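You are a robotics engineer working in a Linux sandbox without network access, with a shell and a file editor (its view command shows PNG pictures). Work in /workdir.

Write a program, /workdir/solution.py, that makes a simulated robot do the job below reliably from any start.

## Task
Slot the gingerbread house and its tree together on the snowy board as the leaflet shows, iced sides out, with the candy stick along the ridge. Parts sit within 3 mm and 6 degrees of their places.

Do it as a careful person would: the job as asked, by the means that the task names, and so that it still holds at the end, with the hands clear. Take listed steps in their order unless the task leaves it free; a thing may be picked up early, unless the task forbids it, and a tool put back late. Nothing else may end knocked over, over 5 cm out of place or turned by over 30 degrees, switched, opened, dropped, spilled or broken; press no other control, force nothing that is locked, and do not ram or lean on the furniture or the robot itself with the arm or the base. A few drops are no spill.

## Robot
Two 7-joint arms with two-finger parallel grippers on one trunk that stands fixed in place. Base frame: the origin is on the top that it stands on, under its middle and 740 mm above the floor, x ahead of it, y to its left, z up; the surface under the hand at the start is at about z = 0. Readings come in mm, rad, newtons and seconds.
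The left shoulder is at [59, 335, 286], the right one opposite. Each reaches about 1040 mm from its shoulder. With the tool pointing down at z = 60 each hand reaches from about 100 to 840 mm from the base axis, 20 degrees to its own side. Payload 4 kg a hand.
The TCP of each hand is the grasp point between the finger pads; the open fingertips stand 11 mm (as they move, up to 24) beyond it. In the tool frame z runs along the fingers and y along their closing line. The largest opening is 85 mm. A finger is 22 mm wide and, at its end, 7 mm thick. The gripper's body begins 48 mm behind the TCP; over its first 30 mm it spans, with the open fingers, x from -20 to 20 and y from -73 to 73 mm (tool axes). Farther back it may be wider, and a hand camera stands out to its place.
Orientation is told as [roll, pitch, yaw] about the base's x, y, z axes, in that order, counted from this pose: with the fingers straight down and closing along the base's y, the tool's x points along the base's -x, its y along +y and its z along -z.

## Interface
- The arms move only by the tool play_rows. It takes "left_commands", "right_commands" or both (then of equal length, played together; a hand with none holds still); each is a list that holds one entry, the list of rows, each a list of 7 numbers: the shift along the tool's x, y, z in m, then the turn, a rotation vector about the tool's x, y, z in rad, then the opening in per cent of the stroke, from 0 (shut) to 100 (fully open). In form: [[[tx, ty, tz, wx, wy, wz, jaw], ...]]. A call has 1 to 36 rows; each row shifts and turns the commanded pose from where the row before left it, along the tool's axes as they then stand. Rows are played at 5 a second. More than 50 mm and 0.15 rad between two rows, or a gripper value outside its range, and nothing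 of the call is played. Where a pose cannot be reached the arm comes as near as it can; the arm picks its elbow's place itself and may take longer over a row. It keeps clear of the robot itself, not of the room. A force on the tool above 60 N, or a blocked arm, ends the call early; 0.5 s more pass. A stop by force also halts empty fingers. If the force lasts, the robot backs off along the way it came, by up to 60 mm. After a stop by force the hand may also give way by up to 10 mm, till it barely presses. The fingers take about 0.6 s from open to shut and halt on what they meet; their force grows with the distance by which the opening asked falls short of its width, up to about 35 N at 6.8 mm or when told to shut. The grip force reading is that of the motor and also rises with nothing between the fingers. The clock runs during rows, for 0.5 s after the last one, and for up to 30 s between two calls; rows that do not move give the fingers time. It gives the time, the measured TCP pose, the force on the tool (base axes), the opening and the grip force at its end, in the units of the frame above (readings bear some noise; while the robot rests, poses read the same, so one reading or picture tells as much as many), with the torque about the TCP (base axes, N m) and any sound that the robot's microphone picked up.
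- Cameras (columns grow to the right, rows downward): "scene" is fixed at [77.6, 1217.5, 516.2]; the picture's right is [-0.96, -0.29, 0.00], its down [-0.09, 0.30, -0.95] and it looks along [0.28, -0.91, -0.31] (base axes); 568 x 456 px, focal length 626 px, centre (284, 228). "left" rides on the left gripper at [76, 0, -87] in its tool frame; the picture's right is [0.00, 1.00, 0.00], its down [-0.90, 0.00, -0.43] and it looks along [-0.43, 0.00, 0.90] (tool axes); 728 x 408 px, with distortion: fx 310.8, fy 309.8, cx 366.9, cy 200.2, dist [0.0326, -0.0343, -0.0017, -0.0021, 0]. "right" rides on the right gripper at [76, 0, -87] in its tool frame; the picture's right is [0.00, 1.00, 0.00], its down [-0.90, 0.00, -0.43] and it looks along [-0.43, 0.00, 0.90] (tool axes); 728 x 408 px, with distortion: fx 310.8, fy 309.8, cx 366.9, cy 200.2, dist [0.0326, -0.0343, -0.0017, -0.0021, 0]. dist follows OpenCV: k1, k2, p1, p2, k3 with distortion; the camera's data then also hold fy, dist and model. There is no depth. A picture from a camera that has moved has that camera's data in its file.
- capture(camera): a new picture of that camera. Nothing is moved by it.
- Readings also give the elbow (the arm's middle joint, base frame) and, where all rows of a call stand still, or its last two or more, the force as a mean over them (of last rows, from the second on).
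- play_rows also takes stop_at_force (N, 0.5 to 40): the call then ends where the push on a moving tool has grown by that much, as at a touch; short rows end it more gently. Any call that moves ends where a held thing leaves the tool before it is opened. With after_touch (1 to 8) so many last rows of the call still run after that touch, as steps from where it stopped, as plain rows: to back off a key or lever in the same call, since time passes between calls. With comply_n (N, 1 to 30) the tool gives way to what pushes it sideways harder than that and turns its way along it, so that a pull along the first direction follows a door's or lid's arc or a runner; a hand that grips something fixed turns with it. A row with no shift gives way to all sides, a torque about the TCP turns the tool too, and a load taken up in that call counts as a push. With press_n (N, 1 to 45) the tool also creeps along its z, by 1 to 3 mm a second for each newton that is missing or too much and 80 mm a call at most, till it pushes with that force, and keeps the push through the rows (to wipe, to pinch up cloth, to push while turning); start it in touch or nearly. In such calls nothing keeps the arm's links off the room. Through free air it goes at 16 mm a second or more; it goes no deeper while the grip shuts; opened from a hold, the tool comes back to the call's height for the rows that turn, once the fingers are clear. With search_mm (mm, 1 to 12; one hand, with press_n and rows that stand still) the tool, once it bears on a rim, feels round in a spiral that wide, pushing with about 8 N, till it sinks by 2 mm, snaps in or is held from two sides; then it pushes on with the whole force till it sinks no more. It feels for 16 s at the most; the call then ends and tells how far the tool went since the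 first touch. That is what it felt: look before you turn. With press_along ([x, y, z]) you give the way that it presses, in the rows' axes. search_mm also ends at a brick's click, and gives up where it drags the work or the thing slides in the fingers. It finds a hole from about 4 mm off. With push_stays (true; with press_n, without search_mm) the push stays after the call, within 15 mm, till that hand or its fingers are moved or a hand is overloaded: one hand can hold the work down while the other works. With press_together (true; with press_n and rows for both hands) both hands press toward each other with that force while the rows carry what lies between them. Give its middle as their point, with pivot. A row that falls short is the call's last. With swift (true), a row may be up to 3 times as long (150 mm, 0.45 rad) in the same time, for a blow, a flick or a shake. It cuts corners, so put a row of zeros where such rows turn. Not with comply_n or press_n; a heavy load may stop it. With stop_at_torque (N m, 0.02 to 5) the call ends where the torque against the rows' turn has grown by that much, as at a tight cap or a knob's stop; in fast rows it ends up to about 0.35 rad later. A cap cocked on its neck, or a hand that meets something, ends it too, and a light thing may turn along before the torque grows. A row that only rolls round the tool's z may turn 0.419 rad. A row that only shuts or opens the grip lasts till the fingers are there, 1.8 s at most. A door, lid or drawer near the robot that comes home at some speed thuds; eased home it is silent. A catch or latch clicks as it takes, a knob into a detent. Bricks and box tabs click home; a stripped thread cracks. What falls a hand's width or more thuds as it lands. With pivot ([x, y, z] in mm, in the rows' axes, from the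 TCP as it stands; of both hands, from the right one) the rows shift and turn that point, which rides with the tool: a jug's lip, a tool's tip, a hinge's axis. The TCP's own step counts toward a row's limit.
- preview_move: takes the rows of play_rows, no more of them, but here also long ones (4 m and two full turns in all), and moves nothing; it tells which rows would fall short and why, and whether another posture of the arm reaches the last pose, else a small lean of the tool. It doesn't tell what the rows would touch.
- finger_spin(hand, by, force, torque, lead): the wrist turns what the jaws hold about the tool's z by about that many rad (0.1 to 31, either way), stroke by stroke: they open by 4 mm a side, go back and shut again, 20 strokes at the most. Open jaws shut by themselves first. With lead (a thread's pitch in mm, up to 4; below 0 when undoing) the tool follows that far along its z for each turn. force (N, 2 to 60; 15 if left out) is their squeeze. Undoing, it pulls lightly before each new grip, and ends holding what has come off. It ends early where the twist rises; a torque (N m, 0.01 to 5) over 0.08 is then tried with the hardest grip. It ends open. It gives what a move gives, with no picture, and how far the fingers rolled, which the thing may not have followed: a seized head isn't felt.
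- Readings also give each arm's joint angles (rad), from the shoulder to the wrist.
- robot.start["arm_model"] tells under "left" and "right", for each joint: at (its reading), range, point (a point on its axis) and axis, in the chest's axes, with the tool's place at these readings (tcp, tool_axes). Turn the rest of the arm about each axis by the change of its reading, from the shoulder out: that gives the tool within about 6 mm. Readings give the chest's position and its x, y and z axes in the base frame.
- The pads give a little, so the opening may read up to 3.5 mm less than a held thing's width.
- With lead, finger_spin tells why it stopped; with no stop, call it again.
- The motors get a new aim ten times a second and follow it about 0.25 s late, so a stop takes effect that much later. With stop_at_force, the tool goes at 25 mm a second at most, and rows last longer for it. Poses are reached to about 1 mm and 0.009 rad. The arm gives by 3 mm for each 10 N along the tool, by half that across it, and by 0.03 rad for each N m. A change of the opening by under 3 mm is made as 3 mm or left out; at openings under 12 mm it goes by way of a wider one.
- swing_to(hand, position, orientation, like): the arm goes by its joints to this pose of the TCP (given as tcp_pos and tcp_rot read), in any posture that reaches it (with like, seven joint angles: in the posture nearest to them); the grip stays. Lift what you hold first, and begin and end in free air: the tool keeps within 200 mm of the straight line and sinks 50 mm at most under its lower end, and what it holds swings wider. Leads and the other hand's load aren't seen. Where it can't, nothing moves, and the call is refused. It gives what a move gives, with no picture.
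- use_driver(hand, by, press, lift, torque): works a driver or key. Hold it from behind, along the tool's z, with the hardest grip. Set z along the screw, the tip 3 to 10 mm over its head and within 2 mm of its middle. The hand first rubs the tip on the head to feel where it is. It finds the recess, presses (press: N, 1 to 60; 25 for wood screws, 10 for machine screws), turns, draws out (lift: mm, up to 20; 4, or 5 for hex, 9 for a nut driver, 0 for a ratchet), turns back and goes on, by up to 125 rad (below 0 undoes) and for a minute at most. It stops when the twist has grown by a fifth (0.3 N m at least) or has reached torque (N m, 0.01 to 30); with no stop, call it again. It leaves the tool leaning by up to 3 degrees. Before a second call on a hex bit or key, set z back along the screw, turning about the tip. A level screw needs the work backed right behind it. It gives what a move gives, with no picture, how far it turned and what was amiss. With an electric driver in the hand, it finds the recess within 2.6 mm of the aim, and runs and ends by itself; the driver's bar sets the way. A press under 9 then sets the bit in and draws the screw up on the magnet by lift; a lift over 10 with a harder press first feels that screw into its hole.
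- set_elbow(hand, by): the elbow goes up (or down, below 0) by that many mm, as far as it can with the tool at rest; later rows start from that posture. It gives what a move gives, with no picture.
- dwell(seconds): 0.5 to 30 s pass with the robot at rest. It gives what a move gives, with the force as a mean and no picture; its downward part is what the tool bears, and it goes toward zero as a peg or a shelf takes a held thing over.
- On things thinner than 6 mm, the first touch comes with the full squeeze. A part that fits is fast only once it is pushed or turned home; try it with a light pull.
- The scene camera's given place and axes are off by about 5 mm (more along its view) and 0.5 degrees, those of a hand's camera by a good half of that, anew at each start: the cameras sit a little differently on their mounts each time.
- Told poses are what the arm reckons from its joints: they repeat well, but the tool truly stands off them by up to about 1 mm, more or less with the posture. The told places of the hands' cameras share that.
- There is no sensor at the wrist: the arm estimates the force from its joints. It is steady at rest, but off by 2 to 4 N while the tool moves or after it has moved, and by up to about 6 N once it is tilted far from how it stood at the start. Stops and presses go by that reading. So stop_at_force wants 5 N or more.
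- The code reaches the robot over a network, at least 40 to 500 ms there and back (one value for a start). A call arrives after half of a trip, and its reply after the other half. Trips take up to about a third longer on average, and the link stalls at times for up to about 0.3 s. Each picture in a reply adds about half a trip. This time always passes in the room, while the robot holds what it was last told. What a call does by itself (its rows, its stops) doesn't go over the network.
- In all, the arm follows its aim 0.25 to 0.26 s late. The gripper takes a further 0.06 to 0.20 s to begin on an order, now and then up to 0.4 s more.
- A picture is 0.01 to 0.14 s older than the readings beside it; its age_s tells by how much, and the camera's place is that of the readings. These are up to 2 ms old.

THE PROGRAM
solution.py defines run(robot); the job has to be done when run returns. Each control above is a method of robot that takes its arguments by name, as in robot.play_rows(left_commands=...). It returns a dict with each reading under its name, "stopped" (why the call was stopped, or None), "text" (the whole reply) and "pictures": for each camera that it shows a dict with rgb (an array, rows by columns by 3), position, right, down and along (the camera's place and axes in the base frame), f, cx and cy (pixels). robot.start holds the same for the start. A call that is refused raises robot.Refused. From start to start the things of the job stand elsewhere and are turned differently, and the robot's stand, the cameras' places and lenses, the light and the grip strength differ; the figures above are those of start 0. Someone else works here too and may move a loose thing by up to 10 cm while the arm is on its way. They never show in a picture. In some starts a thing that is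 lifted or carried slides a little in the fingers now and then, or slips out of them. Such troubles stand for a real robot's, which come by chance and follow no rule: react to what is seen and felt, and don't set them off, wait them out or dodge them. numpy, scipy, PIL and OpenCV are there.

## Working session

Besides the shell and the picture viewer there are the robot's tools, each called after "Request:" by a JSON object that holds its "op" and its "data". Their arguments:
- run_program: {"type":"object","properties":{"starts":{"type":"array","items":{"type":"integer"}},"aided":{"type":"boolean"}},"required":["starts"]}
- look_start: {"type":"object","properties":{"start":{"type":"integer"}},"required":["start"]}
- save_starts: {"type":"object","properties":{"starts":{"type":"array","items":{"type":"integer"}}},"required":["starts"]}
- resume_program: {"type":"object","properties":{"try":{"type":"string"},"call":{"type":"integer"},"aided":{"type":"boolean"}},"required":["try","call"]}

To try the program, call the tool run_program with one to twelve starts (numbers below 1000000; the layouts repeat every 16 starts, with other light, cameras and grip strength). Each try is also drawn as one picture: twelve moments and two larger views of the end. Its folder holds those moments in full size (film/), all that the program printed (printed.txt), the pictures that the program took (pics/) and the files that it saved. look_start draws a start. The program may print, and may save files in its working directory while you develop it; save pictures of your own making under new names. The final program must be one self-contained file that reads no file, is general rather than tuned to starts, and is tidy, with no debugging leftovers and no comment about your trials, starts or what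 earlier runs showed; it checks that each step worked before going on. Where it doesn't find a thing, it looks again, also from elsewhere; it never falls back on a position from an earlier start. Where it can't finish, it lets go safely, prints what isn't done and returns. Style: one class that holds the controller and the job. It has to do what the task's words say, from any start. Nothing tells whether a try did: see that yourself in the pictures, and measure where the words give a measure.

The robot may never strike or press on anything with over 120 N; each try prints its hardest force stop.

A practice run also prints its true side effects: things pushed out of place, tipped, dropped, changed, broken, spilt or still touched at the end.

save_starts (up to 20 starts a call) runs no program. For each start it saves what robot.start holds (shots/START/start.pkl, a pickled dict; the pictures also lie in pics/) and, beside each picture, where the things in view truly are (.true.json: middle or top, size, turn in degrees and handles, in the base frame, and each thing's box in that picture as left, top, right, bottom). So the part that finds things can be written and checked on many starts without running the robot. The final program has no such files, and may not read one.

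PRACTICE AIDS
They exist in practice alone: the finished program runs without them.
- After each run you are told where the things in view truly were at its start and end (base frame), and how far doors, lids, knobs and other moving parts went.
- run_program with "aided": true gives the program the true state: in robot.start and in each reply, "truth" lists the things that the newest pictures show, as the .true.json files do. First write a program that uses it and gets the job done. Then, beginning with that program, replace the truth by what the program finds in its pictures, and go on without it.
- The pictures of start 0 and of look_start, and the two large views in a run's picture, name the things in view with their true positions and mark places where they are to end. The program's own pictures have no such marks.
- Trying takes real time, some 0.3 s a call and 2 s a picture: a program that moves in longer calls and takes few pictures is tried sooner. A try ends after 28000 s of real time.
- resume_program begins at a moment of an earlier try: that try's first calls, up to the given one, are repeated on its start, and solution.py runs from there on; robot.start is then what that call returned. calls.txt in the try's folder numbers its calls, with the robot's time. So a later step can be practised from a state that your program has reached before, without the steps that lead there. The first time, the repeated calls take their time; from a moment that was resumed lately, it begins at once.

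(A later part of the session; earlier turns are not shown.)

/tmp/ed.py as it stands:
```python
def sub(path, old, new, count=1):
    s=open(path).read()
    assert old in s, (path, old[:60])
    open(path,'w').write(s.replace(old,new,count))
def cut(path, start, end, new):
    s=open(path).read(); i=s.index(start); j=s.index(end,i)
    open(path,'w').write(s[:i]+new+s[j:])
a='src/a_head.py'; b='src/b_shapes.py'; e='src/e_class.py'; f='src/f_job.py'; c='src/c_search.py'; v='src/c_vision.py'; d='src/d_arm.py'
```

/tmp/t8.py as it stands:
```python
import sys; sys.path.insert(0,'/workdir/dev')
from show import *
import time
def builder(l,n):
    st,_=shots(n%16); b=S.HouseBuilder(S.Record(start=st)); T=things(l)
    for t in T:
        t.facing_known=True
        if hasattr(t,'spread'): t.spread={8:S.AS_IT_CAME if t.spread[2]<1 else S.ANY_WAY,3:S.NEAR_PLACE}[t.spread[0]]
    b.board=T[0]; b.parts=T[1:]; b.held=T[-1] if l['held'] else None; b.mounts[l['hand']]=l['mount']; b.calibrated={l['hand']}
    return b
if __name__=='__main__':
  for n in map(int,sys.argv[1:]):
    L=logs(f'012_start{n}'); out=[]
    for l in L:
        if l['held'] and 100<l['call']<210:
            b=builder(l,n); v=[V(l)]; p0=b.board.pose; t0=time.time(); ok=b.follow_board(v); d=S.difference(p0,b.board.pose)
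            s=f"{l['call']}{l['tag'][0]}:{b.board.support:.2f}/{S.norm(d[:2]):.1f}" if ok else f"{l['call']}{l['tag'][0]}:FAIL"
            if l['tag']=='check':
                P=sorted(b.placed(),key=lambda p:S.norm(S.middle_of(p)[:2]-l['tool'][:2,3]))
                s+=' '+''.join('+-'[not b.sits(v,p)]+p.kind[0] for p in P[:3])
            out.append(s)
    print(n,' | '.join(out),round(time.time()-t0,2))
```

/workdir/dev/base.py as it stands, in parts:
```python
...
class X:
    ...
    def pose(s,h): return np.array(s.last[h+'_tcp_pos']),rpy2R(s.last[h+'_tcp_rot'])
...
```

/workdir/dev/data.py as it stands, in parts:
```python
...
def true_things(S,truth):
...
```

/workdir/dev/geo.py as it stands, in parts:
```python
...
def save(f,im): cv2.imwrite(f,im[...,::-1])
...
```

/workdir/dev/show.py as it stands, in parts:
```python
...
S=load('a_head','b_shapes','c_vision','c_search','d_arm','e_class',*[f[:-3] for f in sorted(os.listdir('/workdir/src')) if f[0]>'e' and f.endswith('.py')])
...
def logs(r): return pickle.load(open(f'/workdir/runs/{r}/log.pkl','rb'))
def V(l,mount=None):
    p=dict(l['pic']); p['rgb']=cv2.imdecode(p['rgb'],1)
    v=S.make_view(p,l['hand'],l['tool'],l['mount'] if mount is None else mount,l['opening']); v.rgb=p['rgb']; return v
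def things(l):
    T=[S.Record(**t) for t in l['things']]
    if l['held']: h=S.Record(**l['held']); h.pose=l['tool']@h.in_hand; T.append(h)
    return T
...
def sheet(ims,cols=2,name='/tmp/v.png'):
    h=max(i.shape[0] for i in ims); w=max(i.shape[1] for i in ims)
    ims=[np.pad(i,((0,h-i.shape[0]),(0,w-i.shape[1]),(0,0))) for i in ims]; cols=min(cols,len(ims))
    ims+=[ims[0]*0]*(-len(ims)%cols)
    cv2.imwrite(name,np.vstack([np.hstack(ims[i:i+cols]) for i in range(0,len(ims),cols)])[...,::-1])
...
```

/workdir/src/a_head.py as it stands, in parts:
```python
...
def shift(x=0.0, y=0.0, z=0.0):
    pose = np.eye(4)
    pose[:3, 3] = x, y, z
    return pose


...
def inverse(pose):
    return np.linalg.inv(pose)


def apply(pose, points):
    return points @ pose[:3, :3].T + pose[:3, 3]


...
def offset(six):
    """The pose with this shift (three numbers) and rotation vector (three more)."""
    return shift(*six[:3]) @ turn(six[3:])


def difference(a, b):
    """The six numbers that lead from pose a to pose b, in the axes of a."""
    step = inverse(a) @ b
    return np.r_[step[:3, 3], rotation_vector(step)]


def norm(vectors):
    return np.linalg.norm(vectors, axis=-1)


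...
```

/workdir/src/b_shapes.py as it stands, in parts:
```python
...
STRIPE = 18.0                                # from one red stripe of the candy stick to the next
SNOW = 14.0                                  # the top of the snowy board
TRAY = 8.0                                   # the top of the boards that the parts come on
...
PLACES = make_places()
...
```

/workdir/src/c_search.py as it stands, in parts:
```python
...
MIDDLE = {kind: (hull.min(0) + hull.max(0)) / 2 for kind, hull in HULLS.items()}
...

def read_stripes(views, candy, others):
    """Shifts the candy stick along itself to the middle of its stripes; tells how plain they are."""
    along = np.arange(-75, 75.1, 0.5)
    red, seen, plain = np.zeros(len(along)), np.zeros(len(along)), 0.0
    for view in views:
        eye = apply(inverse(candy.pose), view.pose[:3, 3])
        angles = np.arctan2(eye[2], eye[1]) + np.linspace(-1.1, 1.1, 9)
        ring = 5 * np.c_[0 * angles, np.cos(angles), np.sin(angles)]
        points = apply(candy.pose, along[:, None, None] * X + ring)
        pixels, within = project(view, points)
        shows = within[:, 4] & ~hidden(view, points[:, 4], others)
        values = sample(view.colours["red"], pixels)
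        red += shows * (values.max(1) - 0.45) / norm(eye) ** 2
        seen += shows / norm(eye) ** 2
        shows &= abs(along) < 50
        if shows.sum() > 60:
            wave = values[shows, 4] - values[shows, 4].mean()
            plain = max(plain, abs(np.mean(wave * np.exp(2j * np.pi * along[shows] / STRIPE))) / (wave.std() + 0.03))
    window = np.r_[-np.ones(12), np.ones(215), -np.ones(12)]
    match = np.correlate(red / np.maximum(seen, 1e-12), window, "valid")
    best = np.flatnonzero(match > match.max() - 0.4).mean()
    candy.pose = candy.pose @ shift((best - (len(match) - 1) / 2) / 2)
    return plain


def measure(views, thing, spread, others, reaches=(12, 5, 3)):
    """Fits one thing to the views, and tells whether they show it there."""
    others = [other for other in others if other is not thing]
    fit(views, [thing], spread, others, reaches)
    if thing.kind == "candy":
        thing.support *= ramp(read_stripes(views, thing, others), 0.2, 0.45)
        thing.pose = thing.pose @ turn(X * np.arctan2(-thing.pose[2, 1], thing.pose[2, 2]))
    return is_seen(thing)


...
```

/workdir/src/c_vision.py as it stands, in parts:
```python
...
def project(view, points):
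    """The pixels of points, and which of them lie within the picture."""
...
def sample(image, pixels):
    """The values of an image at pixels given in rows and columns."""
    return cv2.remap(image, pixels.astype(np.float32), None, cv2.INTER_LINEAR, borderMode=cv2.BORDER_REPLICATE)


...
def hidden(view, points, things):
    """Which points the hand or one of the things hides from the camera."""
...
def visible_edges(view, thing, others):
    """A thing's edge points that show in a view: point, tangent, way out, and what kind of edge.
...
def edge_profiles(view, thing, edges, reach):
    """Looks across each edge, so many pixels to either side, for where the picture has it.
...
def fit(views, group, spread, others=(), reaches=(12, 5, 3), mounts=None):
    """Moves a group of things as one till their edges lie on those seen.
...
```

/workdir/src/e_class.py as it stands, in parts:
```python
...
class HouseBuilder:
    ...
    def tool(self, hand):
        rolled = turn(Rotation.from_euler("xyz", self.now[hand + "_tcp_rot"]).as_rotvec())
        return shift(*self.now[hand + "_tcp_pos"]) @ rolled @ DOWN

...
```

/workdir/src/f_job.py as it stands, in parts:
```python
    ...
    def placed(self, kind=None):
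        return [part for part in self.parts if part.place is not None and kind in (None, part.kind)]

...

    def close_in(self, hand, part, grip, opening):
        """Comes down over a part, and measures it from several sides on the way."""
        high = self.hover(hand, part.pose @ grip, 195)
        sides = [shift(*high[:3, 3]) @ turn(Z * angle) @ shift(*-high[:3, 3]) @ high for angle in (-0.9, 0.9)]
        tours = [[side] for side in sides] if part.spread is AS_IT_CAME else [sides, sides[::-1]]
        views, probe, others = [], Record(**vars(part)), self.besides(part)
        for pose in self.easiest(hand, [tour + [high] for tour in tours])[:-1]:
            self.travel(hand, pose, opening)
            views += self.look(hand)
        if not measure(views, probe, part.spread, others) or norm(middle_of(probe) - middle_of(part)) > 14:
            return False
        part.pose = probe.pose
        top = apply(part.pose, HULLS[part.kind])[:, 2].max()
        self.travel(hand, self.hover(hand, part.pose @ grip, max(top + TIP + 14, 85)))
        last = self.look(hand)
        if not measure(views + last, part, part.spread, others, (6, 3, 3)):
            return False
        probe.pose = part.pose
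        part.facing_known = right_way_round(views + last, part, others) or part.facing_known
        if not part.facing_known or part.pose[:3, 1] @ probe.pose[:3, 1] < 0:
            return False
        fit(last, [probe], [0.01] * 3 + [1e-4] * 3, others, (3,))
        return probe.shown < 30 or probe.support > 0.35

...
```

View /tmp/v.png

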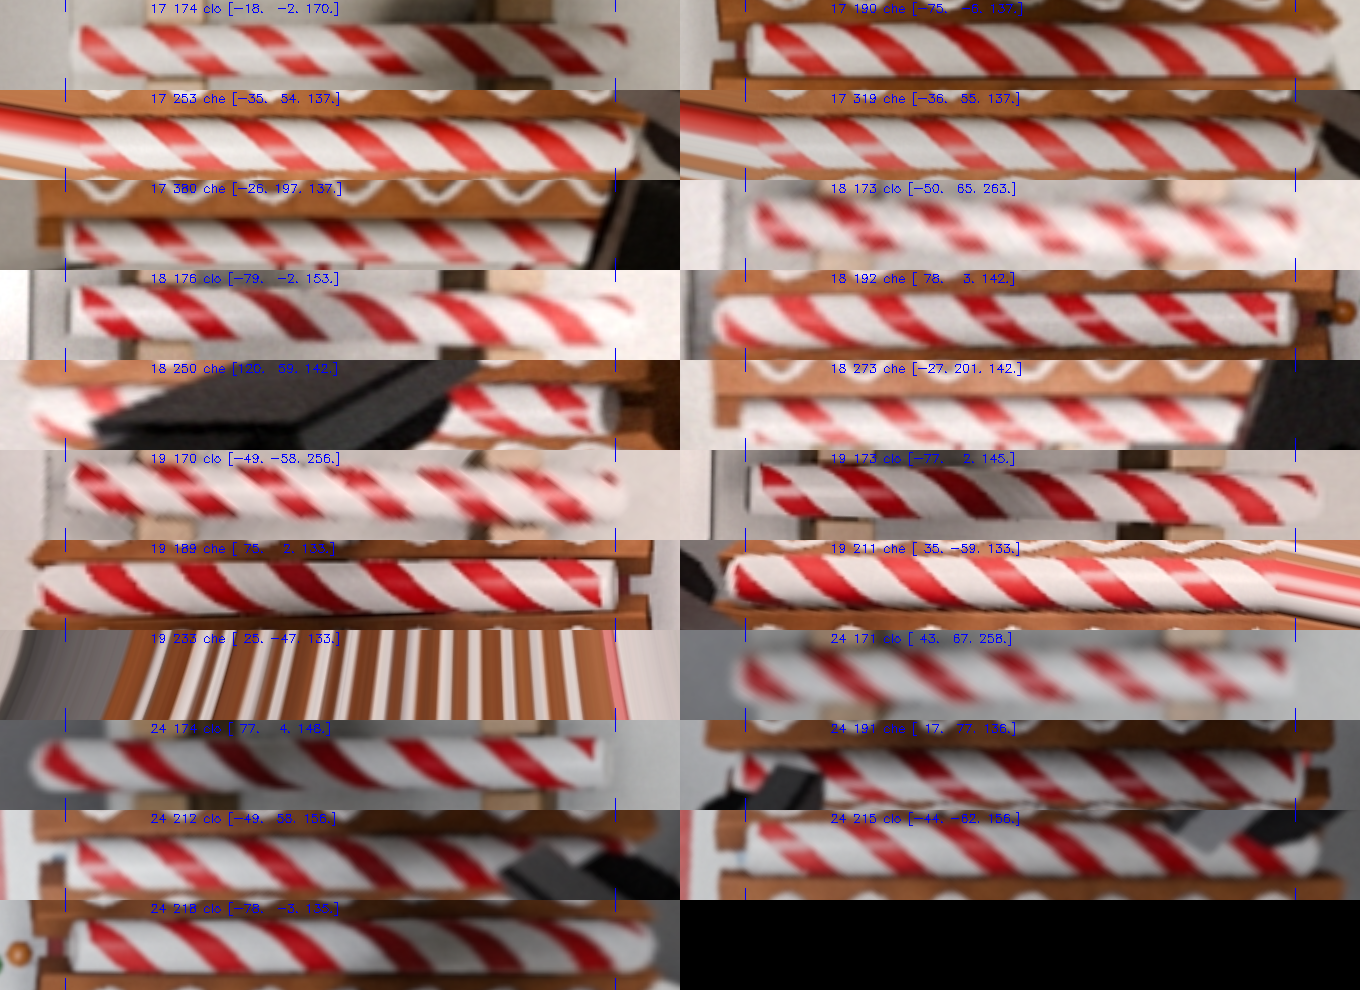

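```bash
cd /workdir; cat > /tmp/e3.py <<'EOF'
exec(open('/tmp/ed.py').read())
cut(c,"def read_stripes(","def measure(",'''def read_stripes(views, candy, others):
    """Shifts the candy stick along itself to the middle of its red spiral; tells how plain that is."""
    along = np.arange(-75, 75.1, 0.25)
    red, plain = np.zeros(len(along)), 0.0
    for view in views:
        eye = apply(inverse(candy.pose), view.pose[:3, 3])
        angles = np.arctan2(eye[2], eye[1]) + np.linspace(-0.9, 0.9, 9)
        points = apply(candy.pose, along[:, None, None] * X + 5 * np.c_[0 * angles, np.cos(angles), np.sin(angles)])
        pixels, within = project(view, points)
        shows = within[:, 4] & ~hidden(view, points[:, 4], others)
        inner = shows & (abs(along) < 47)
        if inner.sum() > 120:
            values = sample(view.colours["red"], pixels)
            spiral = np.exp(1j * (2 * np.pi * along[:, None] / STRIPE - angles))
            wave = np.mean((values[inner] - values[inner].mean()) * spiral[inner])
            plain = max(plain, abs(wave) / (values[inner].std() + 0.03))
            stripe = np.cos(np.angle(spiral / wave)) > 0.5
            level = values[inner][stripe[inner]].mean()
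            red += shows * abs(wave) * (stripe * (values - level / 2)).sum(1) * (150 / norm(eye)) ** 2
    match = np.correlate(red, np.ones(4 * SPIRAL + 1), "valid")
    best = np.flatnonzero(match >= match.max() - 0.3).mean()
    candy.pose = candy.pose @ shift((best - (len(match) - 1) / 2) / 4)
    return plain


''')
sub(b,"SNOW = 14.0","SPIRAL = 106                                 # the length of the stick that is striped\nSNOW = 14.0")
EOF
cp src/c_search.py /tmp/c_search_old.py; python3 /tmp/e3.py
cat > /tmp/t13.py <<'EOF'
import sys; sys.path.insert(0,'/workdir/dev')
from show import *
import glob,os
np.random.seed(0)
for r in sorted(glob.glob('runs/01[24]*')):
    r=os.path.basename(r); L=logs(r); out=[]
    for l in L:
        T=[t for t in true_things(S,l['truth']) if t.kind=='candy']
        if not T or l['held']: continue
        P=T[0].pose
        if S.norm(l['tool'][:2,3]-P[:2,3])>45 or l['tool'][2,3]>250 or T[0].t['tilt']!=90: continue
        v=V(l); c=S.Record(kind='candy',pose=P@S.shift(np.random.uniform(-4,4)))
        O=[t for t in things(l) if t.kind!='candy']
        p=S.read_stripes([v],c,O); out.append(f"{l['call']}{'G' if P[2,3]>100 else 'r'}:{S.difference(P,c.pose)[0]:.1f}/{p:.2f}")
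    print(r,' '.join(out[:12]))
EOF
python3 /tmp/t13.py
```

```text
012_start16 
012_start17 174r:1.9/0.45 190G:-1.8/0.49 193G:-0.9/0.51 196G:0.6/0.47 199G:0.4/0.45
012_start18 173r:0.0/0.53 176r:0.5/0.52 192G:-1.2/0.56 195G:-0.8/0.56 198G:-0.2/0.56 201G:1.0/0.57
012_start19 170r:-2.8/0.53 173r:0.5/0.54 189G:-0.5/0.56
012_start20 162r:-0.3/0.57 165r:-1.3/0.56 181G:-4.6/0.54
012_start21 
012_start22 
012_start23 177r:0.5/0.55 180r:0.9/0.54 196G:-0.0/0.57
014_start24 171r:-0.5/0.57 174r:-2.7/0.56 191G:-0.1/0.49 194G:-0.0/0.51 197G:0.7/0.57 200G:0.5/0.57 203G:0.0/0.52 206G:0.8/0.57 209G:0.3/0.50 212G:-8.3/0.51 215G:0.4/0.56 218G:-1.1/0.55
014_start28 184r:0.4/0.52 201G:-0.4/0.52 252G:-5.5/0.50 255G:0.4/0.54 258G:0.7/0.53
014_start29 
```

```bash
cd /workdir; cat > /tmp/t14.py <<'EOF'
import sys; sys.path.insert(0,'/workdir/dev')
from show import *
ims=[]
for r,n in [('012_start19',170),('012_start20',181),('014_start24',174),('012_start17',174),('012_start17',190),('012_start20',165),('014_start28',252),('012_start18',176)]:
    l=[l for l in logs(r) if l['call']==n][0]; P=[t for t in true_things(S,l['truth']) if t.kind=='candy'][0].pose; v=V(l)
    eye=S.apply(S.inverse(P),v.pose[:3,3]); a=np.arctan2(eye[2],eye[1])
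    u,w=np.meshgrid(np.arange(-68,68,.2),a+np.linspace(-1.2,1.2,60))
    px,_=S.project(v,S.apply(P,np.stack([u,5*np.cos(w),5*np.sin(w)],-1)))
    im=np.vstack([S.sample(v.rgb,px),(255*np.dstack([S.sample(v.colours[k],px) for k in('red','brown','brown')])).astype(np.uint8)])
    for x in(-55,55): im[50:70,int((x+68)*5)]=(0,0,255)
    cv2.putText(im,f"{r[-2:]} {n} {eye.round()}",(150,12),0,.4,(0,0,255),1); ims.append(im)
sheet(ims)
EOF
python3 /tmp/t14.py
```

```text
(no output)
```

View /tmp/v.png

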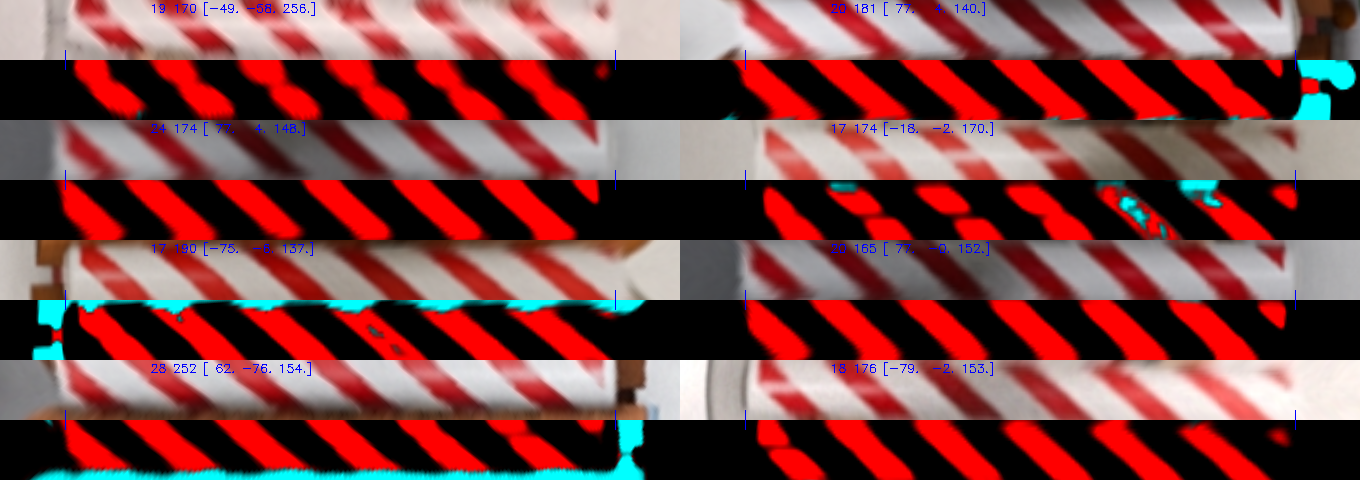

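```bash
cd /workdir; cat > /tmp/e4.py <<'EOF'
exec(open('/tmp/ed.py').read())
sub(c,"np.linspace(-0.9, 0.9, 9)","np.linspace(-1.1, 1.1, 11)")
sub(c,"shows = within[:, 4] & ~hidden(view, points[:, 4], others)","shows = within[:, 5] & ~hidden(view, points[:, 5], others)")
cut(c,"    best = np.flatnonzero(match","    return plain",'''    moves = (np.arange(len(match)) - (len(match) - 1) / 2) / 4
    candy.pose = candy.pose @ shift(moves[np.argmax(match - 0.15 * abs(moves))])
''')
sub(b,"SPIRAL = 106 ","SPIRAL = 107 ")
EOF
python3 /tmp/e4.py; sed -i 's/np.random.uniform(-4,4)/np.random.uniform(-4,4)*(1 if P[2,3]<100 else .3)/' /tmp/t13.py; python3 /tmp/t13.py
```

```text
012_start16 
012_start17 174r:1.9/0.43 190G:1.3/0.45 193G:0.2/0.47 196G:1.1/0.44 199G:0.6/0.43
012_start18 173r:0.4/0.52 176r:0.8/0.51 192G:-1.6/0.53 195G:-1.1/0.55 198G:-0.3/0.54 201G:1.0/0.56
012_start19 170r:0.2/0.53 173r:0.8/0.53 189G:-1.2/0.55
012_start20 162r:-0.4/0.56 165r:-0.8/0.54 181G:-2.2/0.51
012_start21 
012_start22 
012_start23 177r:0.7/0.54 180r:1.2/0.53 196G:0.9/0.54
014_start24 171r:-0.4/0.57 174r:-2.1/0.54 191G:0.2/0.46 194G:-0.1/0.48 197G:0.8/0.55 200G:0.3/0.53 203G:-0.9/0.49 206G:1.3/0.56 209G:0.3/0.46 212G:0.8/0.47 215G:-0.6/0.52 218G:2.2/0.54
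014_start28 184r:0.9/0.50 201G:0.1/0.48 252G:-1.4/0.45 255G:0.6/0.51 258G:0.7/0.49
014_start29 
```

```bash
cd /workdir; cat > /tmp/t15.py <<'EOF'
import sys; sys.path.insert(0,'/workdir/dev')
from show import *
from scipy.optimize import minimize
for r,ns in [('014_start24',(191,194,197,200)),('014_start24',(203,206,209)),('014_start24',(171,174)),('012_start18',(192,195,198,201)),('012_start18',(173,176)),('012_start17',(190,193,196,199)),('014_start28',(252,255,258)),('012_start20',(162,165))]:
    L=[l for l in logs(r) if l['call'] in ns]; T=[t for t in true_things(S,L[0]['truth']) if t.kind=='candy'][0]; P=T.pose; vs=[V(l) for l in L]
    def f(x,R):
        Q=P@S.offset(np.array([0,x[0],x[1],0,x[2]/50,x[3]/50])); tot=0; along=np.arange(-45,45,.5)
        for v in vs:
            eye=S.apply(S.inverse(Q),v.pose[:3,3]); a=np.arctan2(eye[2],eye[1])+np.linspace(-1.1,1.1,11)
            pts=S.apply(Q,along[:,None,None]*S.X+R*np.c_[0*a,np.cos(a),np.sin(a)]); px,w=S.project(v,pts); ok=w[:,5]&~S.hidden(v,pts[:,5],[])
            val=S.sample(v.colours['red'],px)[ok]; tot+=np.mean((val-val.mean())*np.exp(1j*(2*np.pi*along[ok,None]/18-a)))
        return -abs(tot)/len(vs)
    print(r,ns,T.t['size'],T.t['centre'][2],end=' ')
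    for R in(5,5.5,6):
        m=minimize(f,np.zeros(4),args=(R,),method='Powell',options=dict(xtol=.02,ftol=1e-4)); print(R,m.x.round(1),round(m.fun,3),end=' ')
    print()
EOF
python3 /tmp/t15.py
```

```text
014_start24 (191, 194, 197, 200) [10.0, 10.0, 110.0] 127.0 5 [-0.   4.2  0.6 -0.6] -0.249 5.5 [-0.3  3.7  1.  -0.4] -0.218 6 [-1.1  3.8  1.2 -0.8] -0.189 
014_start24 (203, 206, 209) [10.0, 10.0, 110.0] 127.0 5 [-0.2  4.6  0.8 -0.6] -0.249 5.5 [-0.3  4.1  1.3 -0.4] -0.219 6 [-0.9  3.9  1.8 -0.3] -0.191 
014_start24 (171, 174) [10.0, 10.0, 110.0] 25.0 5 [ 0.5  0.8 -1.7  0.5] -0.268 5.5 [ 0.3  0.2 -1.   0.3] -0.245 6 [ 0.7 -0.1 -2.5  1.2] -0.218 
012_start18 (192, 195, 198, 201) [10.0, 10.0, 110.0] 127.0 5 [-0.4  2.5 -0.4  0.1] -0.258 5.5 [-0.1  1.8 -0.7  0.4] -0.23 6 [ 0.3  1.  -1.4  0.7] -0.202 
012_start18 (173, 176) [10.0, 10.0, 110.0] 25.0 5 [-0.5  2.   1.7 -1.1] -0.251 5.5 [-0.6  1.2  1.6 -1.1] -0.23 6 [-1.1  1.2  2.9 -0.5] -0.207 
012_start17 (190, 193, 196, 199) [10.0, 10.0, 110.0] 127.0 5 [-1.4  2.2  0.4 -0.5] -0.236 5.5 [-1.8  1.6 -0.  -0.8] -0.205 6 [-2.7  1.8  1.  -0.3] -0.184 
014_start28 (252, 255, 258) [10.0, 10.0, 110.0] 127.0 5 [0.8 0.6 0.2 0.3] -0.226 5.5 [1.1 0.  0.5 1. ] -0.204 6 [ 0.9 -0.4 -0.2  0.9] -0.182 
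012_start20 (162, 165) [10.0, 10.0, 110.0] 25.0 5 [-0.1 -0.1 -1.3 -0.1] -0.269 5.5 [-0.3 -0.9 -0.5 -0.3] -0.245 6 [ 0.2 -2.9 -0.6  0.4] -0.217 
```

```bash
cd /workdir; cat > /tmp/t16.py <<'EOF'
import sys; sys.path.insert(0,'/workdir/dev'); sys.path.insert(0,'/tmp')
from show import *
from t8 import builder
from scipy.optimize import minimize
def candy_z(L,m):
    P=[t for t in true_things(S,L[0]['truth']) if t.kind=='candy'][0].pose; vs=[V(l,m) for l in L]
    def f(x,R=5):
        Q=P@S.offset(np.array([0,x[0],x[1],0,x[2]/50,x[3]/50])); tot=0; along=np.arange(-45,45,.5)
        for v in vs:
            eye=S.apply(S.inverse(Q),v.pose[:3,3]); a=np.arctan2(eye[2],eye[1])+np.linspace(-1.1,1.1,11)
            pts=S.apply(Q,along[:,None,None]*S.X+R*np.c_[0*a,np.cos(a),np.sin(a)]); px,w=S.project(v,pts); ok=w[:,5]&~S.hidden(v,pts[:,5],[])
            val=S.sample(v.colours['red'],px)[ok]; tot+=np.mean((val-val.mean())*np.exp(1j*(2*np.pi*along[ok,None]/18-a)))
        return -abs(tot)/len(vs)
    return minimize(f,np.zeros(4),method='Powell',options=dict(xtol=.02,ftol=1e-4)).x[:2].round(1)
def nominal(b):
    for p in b.placed(): p.pose=b.nominal(p.kind,p.place)
if __name__=='__main__':
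  for r,ns in [('014_start24',(194,197,200)),('012_start18',(195,198,201)),('012_start17',(193,196,199)),('014_start28',(252,255,258))]:
    L=logs(r); n=int(r[-2:]); G=[l for l in L if l['call'] in ns]; h=G[0]['hand']
    C=[l for l in L if l['tag']=='look_round' and l['hand']==h][:3]; W=[l for l in L if l['held'] and l['hand']==h][2:3]
    told=C[0]['mount']; m0=G[0]['mount']; print(r,h,'as run',S.difference(told,m0)*[1,1,1,57,57,57],candy_z(G,m0))
    b=builder(W[0],n)
    for name,LL in [('cal+low',C+W)]:
        m={k:m0 for k in S.HANDS}; vs=[V(l,m0) for l in LL]; bd=S.Record(**vars(b.board)); S.fit(vs,[bd],S.ON_TABLE,[],(5,3,3),m)
        print('   ',name,round(LL[-1]['tool'][2,3]),S.difference(told,m[h])*[1,1,1,57,57,57],candy_z(G,m[h]),round(bd.support,2))
    b=builder(G[0],n); nominal(b); m={k:m0 for k in S.HANDS}; vs=[V(l,m0) for l in G]; g=[b.board]+[p for p in b.placed() if p.kind!='candy']; p0=b.board.pose
    S.fit(vs,g,S.ON_TABLE,b.things(),(6,4,3,3),m); print('    house  ',S.difference(told,m[h])*[1,1,1,57,57,57],candy_z(G,m[h]),round(g[0].support,2),S.difference(p0,g[0].pose)[:2])
EOF
python3 /tmp/t16.py
```

```text
014_start24 right as run [-5.05 -0.1  -1.9  -0.19 -0.03  0.08] [-0.1  4.1]
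    cal+low 65 [-3.84 -0.94 -1.88 -0.33 -0.37  0.69] [-0.   3.3] 0.99
    house   [-3.46 -1.44 -1.8  -0.51 -0.35 -0.1 ] [-0.   3.3] 0.7 [ 0.63 -0.58]
012_start18 right as run [-3.14 -0.31 -9.03  0.19  0.04  0.08] [-0.3  2.1]
    cal+low 63 [-2.68 -0.24 -8.78  0.21 -0.07  0.27] [-0.3  2.1] 0.98
    house   [-3.67 -1.17 -8.86 -0.06  0.1   0.13] [-0.   1.5] 0.76 [ 1.16 -0.1 ]
012_start17 right as run [-2.05  2.55 -1.96 -0.11  0.14  0.1 ] [-1.4  2.1]
    cal+low 64 [-2.25  3.26 -1.66  0.03  0.2   0.07] [-1.5  2.6] 0.99
    house   [-3.67  2.6  -1.98 -0.17  0.47  0.31] [-1.7  2.3] 0.73 [ 1.17 -0.45]
014_start28 right as run [ 1.68  1.02  1.11 -0.12  0.34  0.12] [0.8 0.6]
    cal+low 65 [ 2.42  0.44  1.35 -0.2   0.2   0.14] [-0.2  1.1] 0.99
    house   [ 3.58  0.55  1.59 -0.16  0.06 -0.04] [-0.3  1.5] 0.8 [1.12 0.49]
```

```bash
cd /workdir; cat > /tmp/t17.py <<'EOF'
import sys; sys.path.insert(0,'/workdir/dev'); sys.path.insert(0,'/tmp')
from show import *
from t8 import builder
from t16 import candy_z
from scipy.optimize import least_squares
for r,ns in [('014_start24',(194,197,200)),('012_start18',(195,198,201)),('012_start17',(193,196,199)),('014_start28',(252,255,258))]:
    L=logs(r); n=int(r[-2:]); G=[l for l in L if l['call'] in ns]; h=G[0]['hand']; m0=G[0]['mount']
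    C=[l for l in L if l['tag']=='look_round' and l['hand']==h][:3]; told=C[0]['mount']
    ref=[l for l in L if l['tag']=='close_in'][0]['things'][0]['pose']
    U=C+[l for l in L if l['hand']==h and l['call']<170 and l['tag'] in('put','check','bring','slot_in') and l['call']>C[-1]['call']]
    data=[]
    for l in U:
        b=builder(l,n); v=V(l,m0); bd=S.Record(kind='board',pose=ref); O=b.placed()+[b.held]*bool(b.held)
        S.fit([v],[bd],[3,3,3,.02,.02,.02],O,(5,3))
        e=S.visible_edges(v,bd,O); 
        if len(e)<60: continue
        pl,st,pts,pull=S.edge_profiles(v,bd,e,2); ok=(st[:,0]>.2)&(e[:,9]!=0)
        px=S.project(v,pts)[0]; 
        sl=S.project(v,pts[:,None]+0.1*np.eye(3))[0]*10-px[:,None]*10
        nrm=np.array([np.linalg.lstsq(a,p,rcond=None)[0] for a,p in zip(sl,pull)])
        data.append((v,e[ok],(px+nrm*pl[:,:1])[ok],nrm[ok],l))
    def res(x,free,per=False):
        x=x*free; out=[]
        B=ref@S.offset(np.array([x[0],x[1],0,0,0,x[2]/100])); m=m0@S.offset(np.r_[x[3:6],x[6:9]/100])
        for v,e,px,nrm,l in data:
            w=S.Record(**vars(v)); w.pose=v.tool@m; w.focal=v.focal*(1+x[9]/100); w.dist=v.dist+np.array([x[12]/100,0,0,0,0]); w.centre=v.centre+x[13:15]
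            P=e[:,:3]+np.outer(e[:,9]<0,S.Z)*x[11]
            out.append(((S.project(w,S.apply(B,P))[0]-px)*nrm).sum(1)+x[10]*e[:,9])
        return out if per else np.r_[np.concatenate(out),x*.05]
    print(r,len(data),'f',v.focal,v.dist)
    for name,idx in [('mount',[]),('+f',[9]),('+snow',[11]),('all',[9,11,12,13,14])]:
        free=np.zeros(15); free[:9]=1; free[10]=1; free[idx]=1
        s=least_squares(res,np.zeros(15),args=(free,),loss='soft_l1',f_scale=.5); x=s.x*free
        m=m0@S.offset(np.r_[x[3:6],x[6:9]/100])
        print('  ',name,'rms',round(np.std(s.fun),3),S.difference(told,m)*[1,1,1,57,57,57],x[9:],candy_z(G,m) if not idx else '')
EOF
python3 /tmp/t17.py
```

```text
014_start24 24 f [310.8 309.8] [ 0.03 -0.03 -0.   -0.    0.  ]
   mount rms 0.388 [-4.55 -2.29 -1.74 -0.55 -0.16  0.2 ] [-0.    0.01  0.    0.    0.    0.  ] [-0.   1.8]
   +f rms 0.384 [-4.45 -2.36 -1.33 -0.56 -0.18  0.21] [-0.2   0.01  0.    0.    0.    0.  ] 
   +snow rms 0.388 [-4.54 -2.28 -1.78 -0.55 -0.16  0.2 ] [-0.    0.03  0.09  0.    0.    0.  ] 
   all rms 0.367 [-4.41 -2.45 -1.16 -0.36 -0.22  0.18] [-0.24  0.05  0.15  0.01 -0.23 -1.43] 
012_start18 8 f [310.8 309.8] [ 0.03 -0.03 -0.   -0.    0.  ]
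   mount rms 0.339 [-3.34 -0.59 -9.03  0.14  0.03  0.29] [-0.   -0.01  0.    0.    0.    0.  ] [-0.1  1.4]
   +f rms 0.338 [-3.29 -0.57 -8.43  0.15  0.02  0.3 ] [-0.23 -0.01  0.    0.    0.    0.  ] 
   +snow rms 0.325 [-3.36 -0.43 -9.41  0.14  0.04  0.26] [-0.    0.16  0.86  0.    0.    0.  ] 
   all rms 0.318 [-3.15 -0.26 -9.56  0.25 -0.03  0.28] [-0.07  0.15  0.82  0.58 -0.19 -0.4 ] 
012_start17 9 f [310.8 309.8] [ 0.03 -0.03 -0.   -0.    0.  ]
   mount rms 0.316 [-3.3   2.91 -1.96 -0.05  0.38  0.06] [ 0. -0.  0.  0.  0.  0.] [-1.6  2.2]
   +f rms 0.315 [-3.3   2.94 -1.36 -0.04  0.39  0.05] [-0.23 -0.    0.    0.    0.    0.  ] 
   +snow rms 0.31 [-3.31  3.04 -2.17 -0.05  0.39  0.06] [0.  0.1 0.5 0.  0.  0. ] 
   all rms 0.307 [-3.14  3.04 -1.74 -0.14  0.38  0.04] [-0.14  0.1   0.5  -0.27  0.16  0.58] 
014_start28 23 f [310.8 309.8] [ 0.03 -0.03 -0.   -0.    0.  ]
   mount rms 0.351 [ 3.2   0.59  1.57 -0.18  0.08  0.14] [0.   0.02 0.   0.   0.   0.  ] [-0.4  1.9]
   +f rms 0.351 [ 3.2   0.59  1.57 -0.18  0.08  0.14] [-0.    0.02  0.    0.    0.    0.  ] 
   +snow rms 0.348 [ 3.19  0.64  1.46 -0.18  0.09  0.14] [-0.    0.08  0.25  0.    0.    0.  ] 
   all rms 0.333 [3.23 0.59 1.37 0.01 0.07 0.11] [ 0.04  0.08  0.26  0.13 -0.1  -1.25] 
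```

```bash
cd /workdir; cat > dev/score.py <<'EOF'
# true offsets of the parts from their places at the end of aided runs
import sys; sys.path.insert(0,'/workdir/dev')
from show import *
def final(r):
    L=logs(r); T={}
    for l in L:
        for k in set(t['name'] for t in l['truth']):
            own=[t for t in l['truth'] if t['name']==k]
            if len(own)>=len(T.get(k,[])): T[k]=own
    T=true_things(S,[t for o in T.values() for t in o]); B=[t for t in T if t.kind=='board'][0].pose; out=[]
    for t in T:
        if t.kind=='board': continue
        m=np.array(t.t['centre']); ds=[S.apply(S.inverse(B@P),m)-S.MIDDLE[t.kind] for P in S.PLACES[t.kind]]
        i=int(np.argmin(S.norm(np.array(ds)))); out.append((t.kind,i,ds[i]))
    return sorted(out,key=lambda o:(list(S.PLACES).index(o[0]),o[1]))
if __name__=='__main__':
    A={}
    for r in sys.argv[1:]:
        F=final(r); print(r,' '.join(f"{k[0]}{i}:{S.norm(d):.1f}" for k,i,d in F))
        for k,i,d in F:
            if S.norm(d)<4: A.setdefault((k,i),[]).append(d)
    for k,d in A.items(): print(k,len(d),np.mean(d,0),np.std(d,0))
EOF
python3 dev/score.py 012_start{17,18,19,20,23} 014_start{24,28,29}
```

```text
012_start17 w0:1.0 w1:0.3 g0:1.0 g1:1.3 r0:2.8 r1:1.5 c0:1.4 s0:0.6 t0:0.9
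012_start18 w0:1.0 w1:1.2 g0:0.8 g1:0.9 r0:2.2 r1:1.5 c0:1.6 s0:0.7 t0:0.7
012_start19 w0:0.2 w1:1.2 g0:0.5 g1:0.9 r0:1.9 r1:1.7 c0:1.3 s0:0.5 t0:1.5
012_start20 w0:1.0 w1:0.8 g0:0.9 g1:1.1 r0:2.0 r1:1.8 c0:0.9 s0:0.7 t0:0.9
012_start23 w0:0.9 w1:1.0 g0:0.9 g1:1.0 r0:2.3 r1:1.7 c0:1.2 s0:1.1 t0:1.1
014_start24 w0:1.4 w1:1.0 g0:0.5 g1:0.8 r0:1.4 r1:1.4 c0:1.1 s0:248.1 t0:237.5
014_start28 w0:0.5 w1:0.5 g0:0.9 g1:0.7 r0:1.6 r1:1.7 c0:1.6 s0:0.0 t0:1.0
014_start29 w0:0.6 w1:0.4 g0:1.3 g1:0.7 r0:2.1 r1:7.7 c0:389.0 s0:289.1 t0:201.7
('wall', 0) 8 [-0.46 -0.5   0.  ] [0.46 0.34 0.  ]
('wall', 1) 8 [0.   0.55 0.  ] [0.45 0.49 0.  ]
('gable', 0) 8 [ 0.13 -0.14 -0.45] [0.66 0.33 0.  ]
('gable', 1) 8 [-0.45  0.12 -0.45] [0.52 0.48 0.  ]
('roof', 0) 8 [ 1.53 -0.64 -0.48] [0.54 0.9  0.46]
('roof', 1) 7 [ 0.94 -0.22 -0.97] [0.35 0.73 0.29]
('candy', 0) 7 [ 0.02 -0.38 -0.9 ] [0.65 0.61 0.  ]
('short tree', 0) 6 [-0.13  0.27  0.  ] [0.39 0.48 0.  ]
('tall tree', 0) 6 [-0.62  0.28  0.  ] [0.44 0.68 0.  ]
```

```bash
cd /workdir; cat > /tmp/t18.py <<'EOF'
import sys; sys.path.insert(0,'/workdir/dev')
from show import *
X,Y=np.meshgrid(np.arange(-100,130,.2),np.arange(-85,75,.2)); acc=0; cnt=0
for r in [f'012_start{n}' for n in range(16,24)]+['014_start24','014_start28','014_start29']:
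    L=logs(r); c=[l for l in L if l['tag']=='close_in'][0]; B=c['things'][0]['pose']
    for l in [l for l in L if l['tag']=='look_round'][:3]:
        v=V(l,c['mount']); P=S.apply(B,np.stack([X,Y,0*X+float(sys.argv[1])],-1)); px,w=S.project(v,P)
        hid=S.hidden(v,P[::10,::10].reshape(-1,3),[]).reshape(P[::10,::10].shape[:2]); w&=cv2.resize(hid.astype(np.uint8),X.shape[::-1],interpolation=0)==0
        im=S.sample(v.rgb.astype(np.float32),px); im/=np.median(im[w],0)
        acc=acc+im*w[...,None]; cnt=cnt+w[...,None]
im=acc/np.maximum(cnt,1); np.save('/tmp/ortho.npy',im)
o=np.clip((im-.55)/.5*255,0,255).astype(np.uint8).copy()
for x in(-81,9,88): cv2.line(o,(int((x+100)*5),0),(int((x+100)*5),799),(255,0,0),1)
for y in(0,-40,58,-58): cv2.line(o,(0,int((y+85)*5)),(1149,int((y+85)*5)),(255,0,0),1)
sheet([o])
bl=im[...,2]-im[...,0]
def cen(p,ax): p=np.maximum(p-np.median(p)*0-.03,0); return round(float((p*ax).sum()/p.sum()),2)
xs,ys=X[0],Y[:,0]
for x in(-81,9):
    m=abs(xs-x)<15; print('rails x',cen(bl[abs(ys)<18][:,m].mean(0),xs[m]),'rails y',cen(bl[abs(ys)<40][:,m].mean(1)*2,ys[abs(ys)<40]),[ (cen(bl[abs(ys-y)<4][:,m].mean(0),xs[m]),cen(bl[abs(ys-y)<9][:,abs(xs-x)<3].mean(1),ys[abs(ys-y)<9])) for y in(-62,62)])
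m=abs(xs-88)<14; k=abs(ys+40)<42; print('tree',cen(bl[k][:,m].mean(0)*3,xs[m]),cen(bl[k][:,m].mean(1)*2,ys[k]))
EOF
python3 /tmp/t18.py 19
```

```text
rails x -79.65 rails y -0.18 [(-79.74, -61.99), (-79.64, 62.01)]
rails x 10.04 rails y -0.44 [(10.05, -62.01), (10.05, 61.96)]
tree 87.82 -39.23
```

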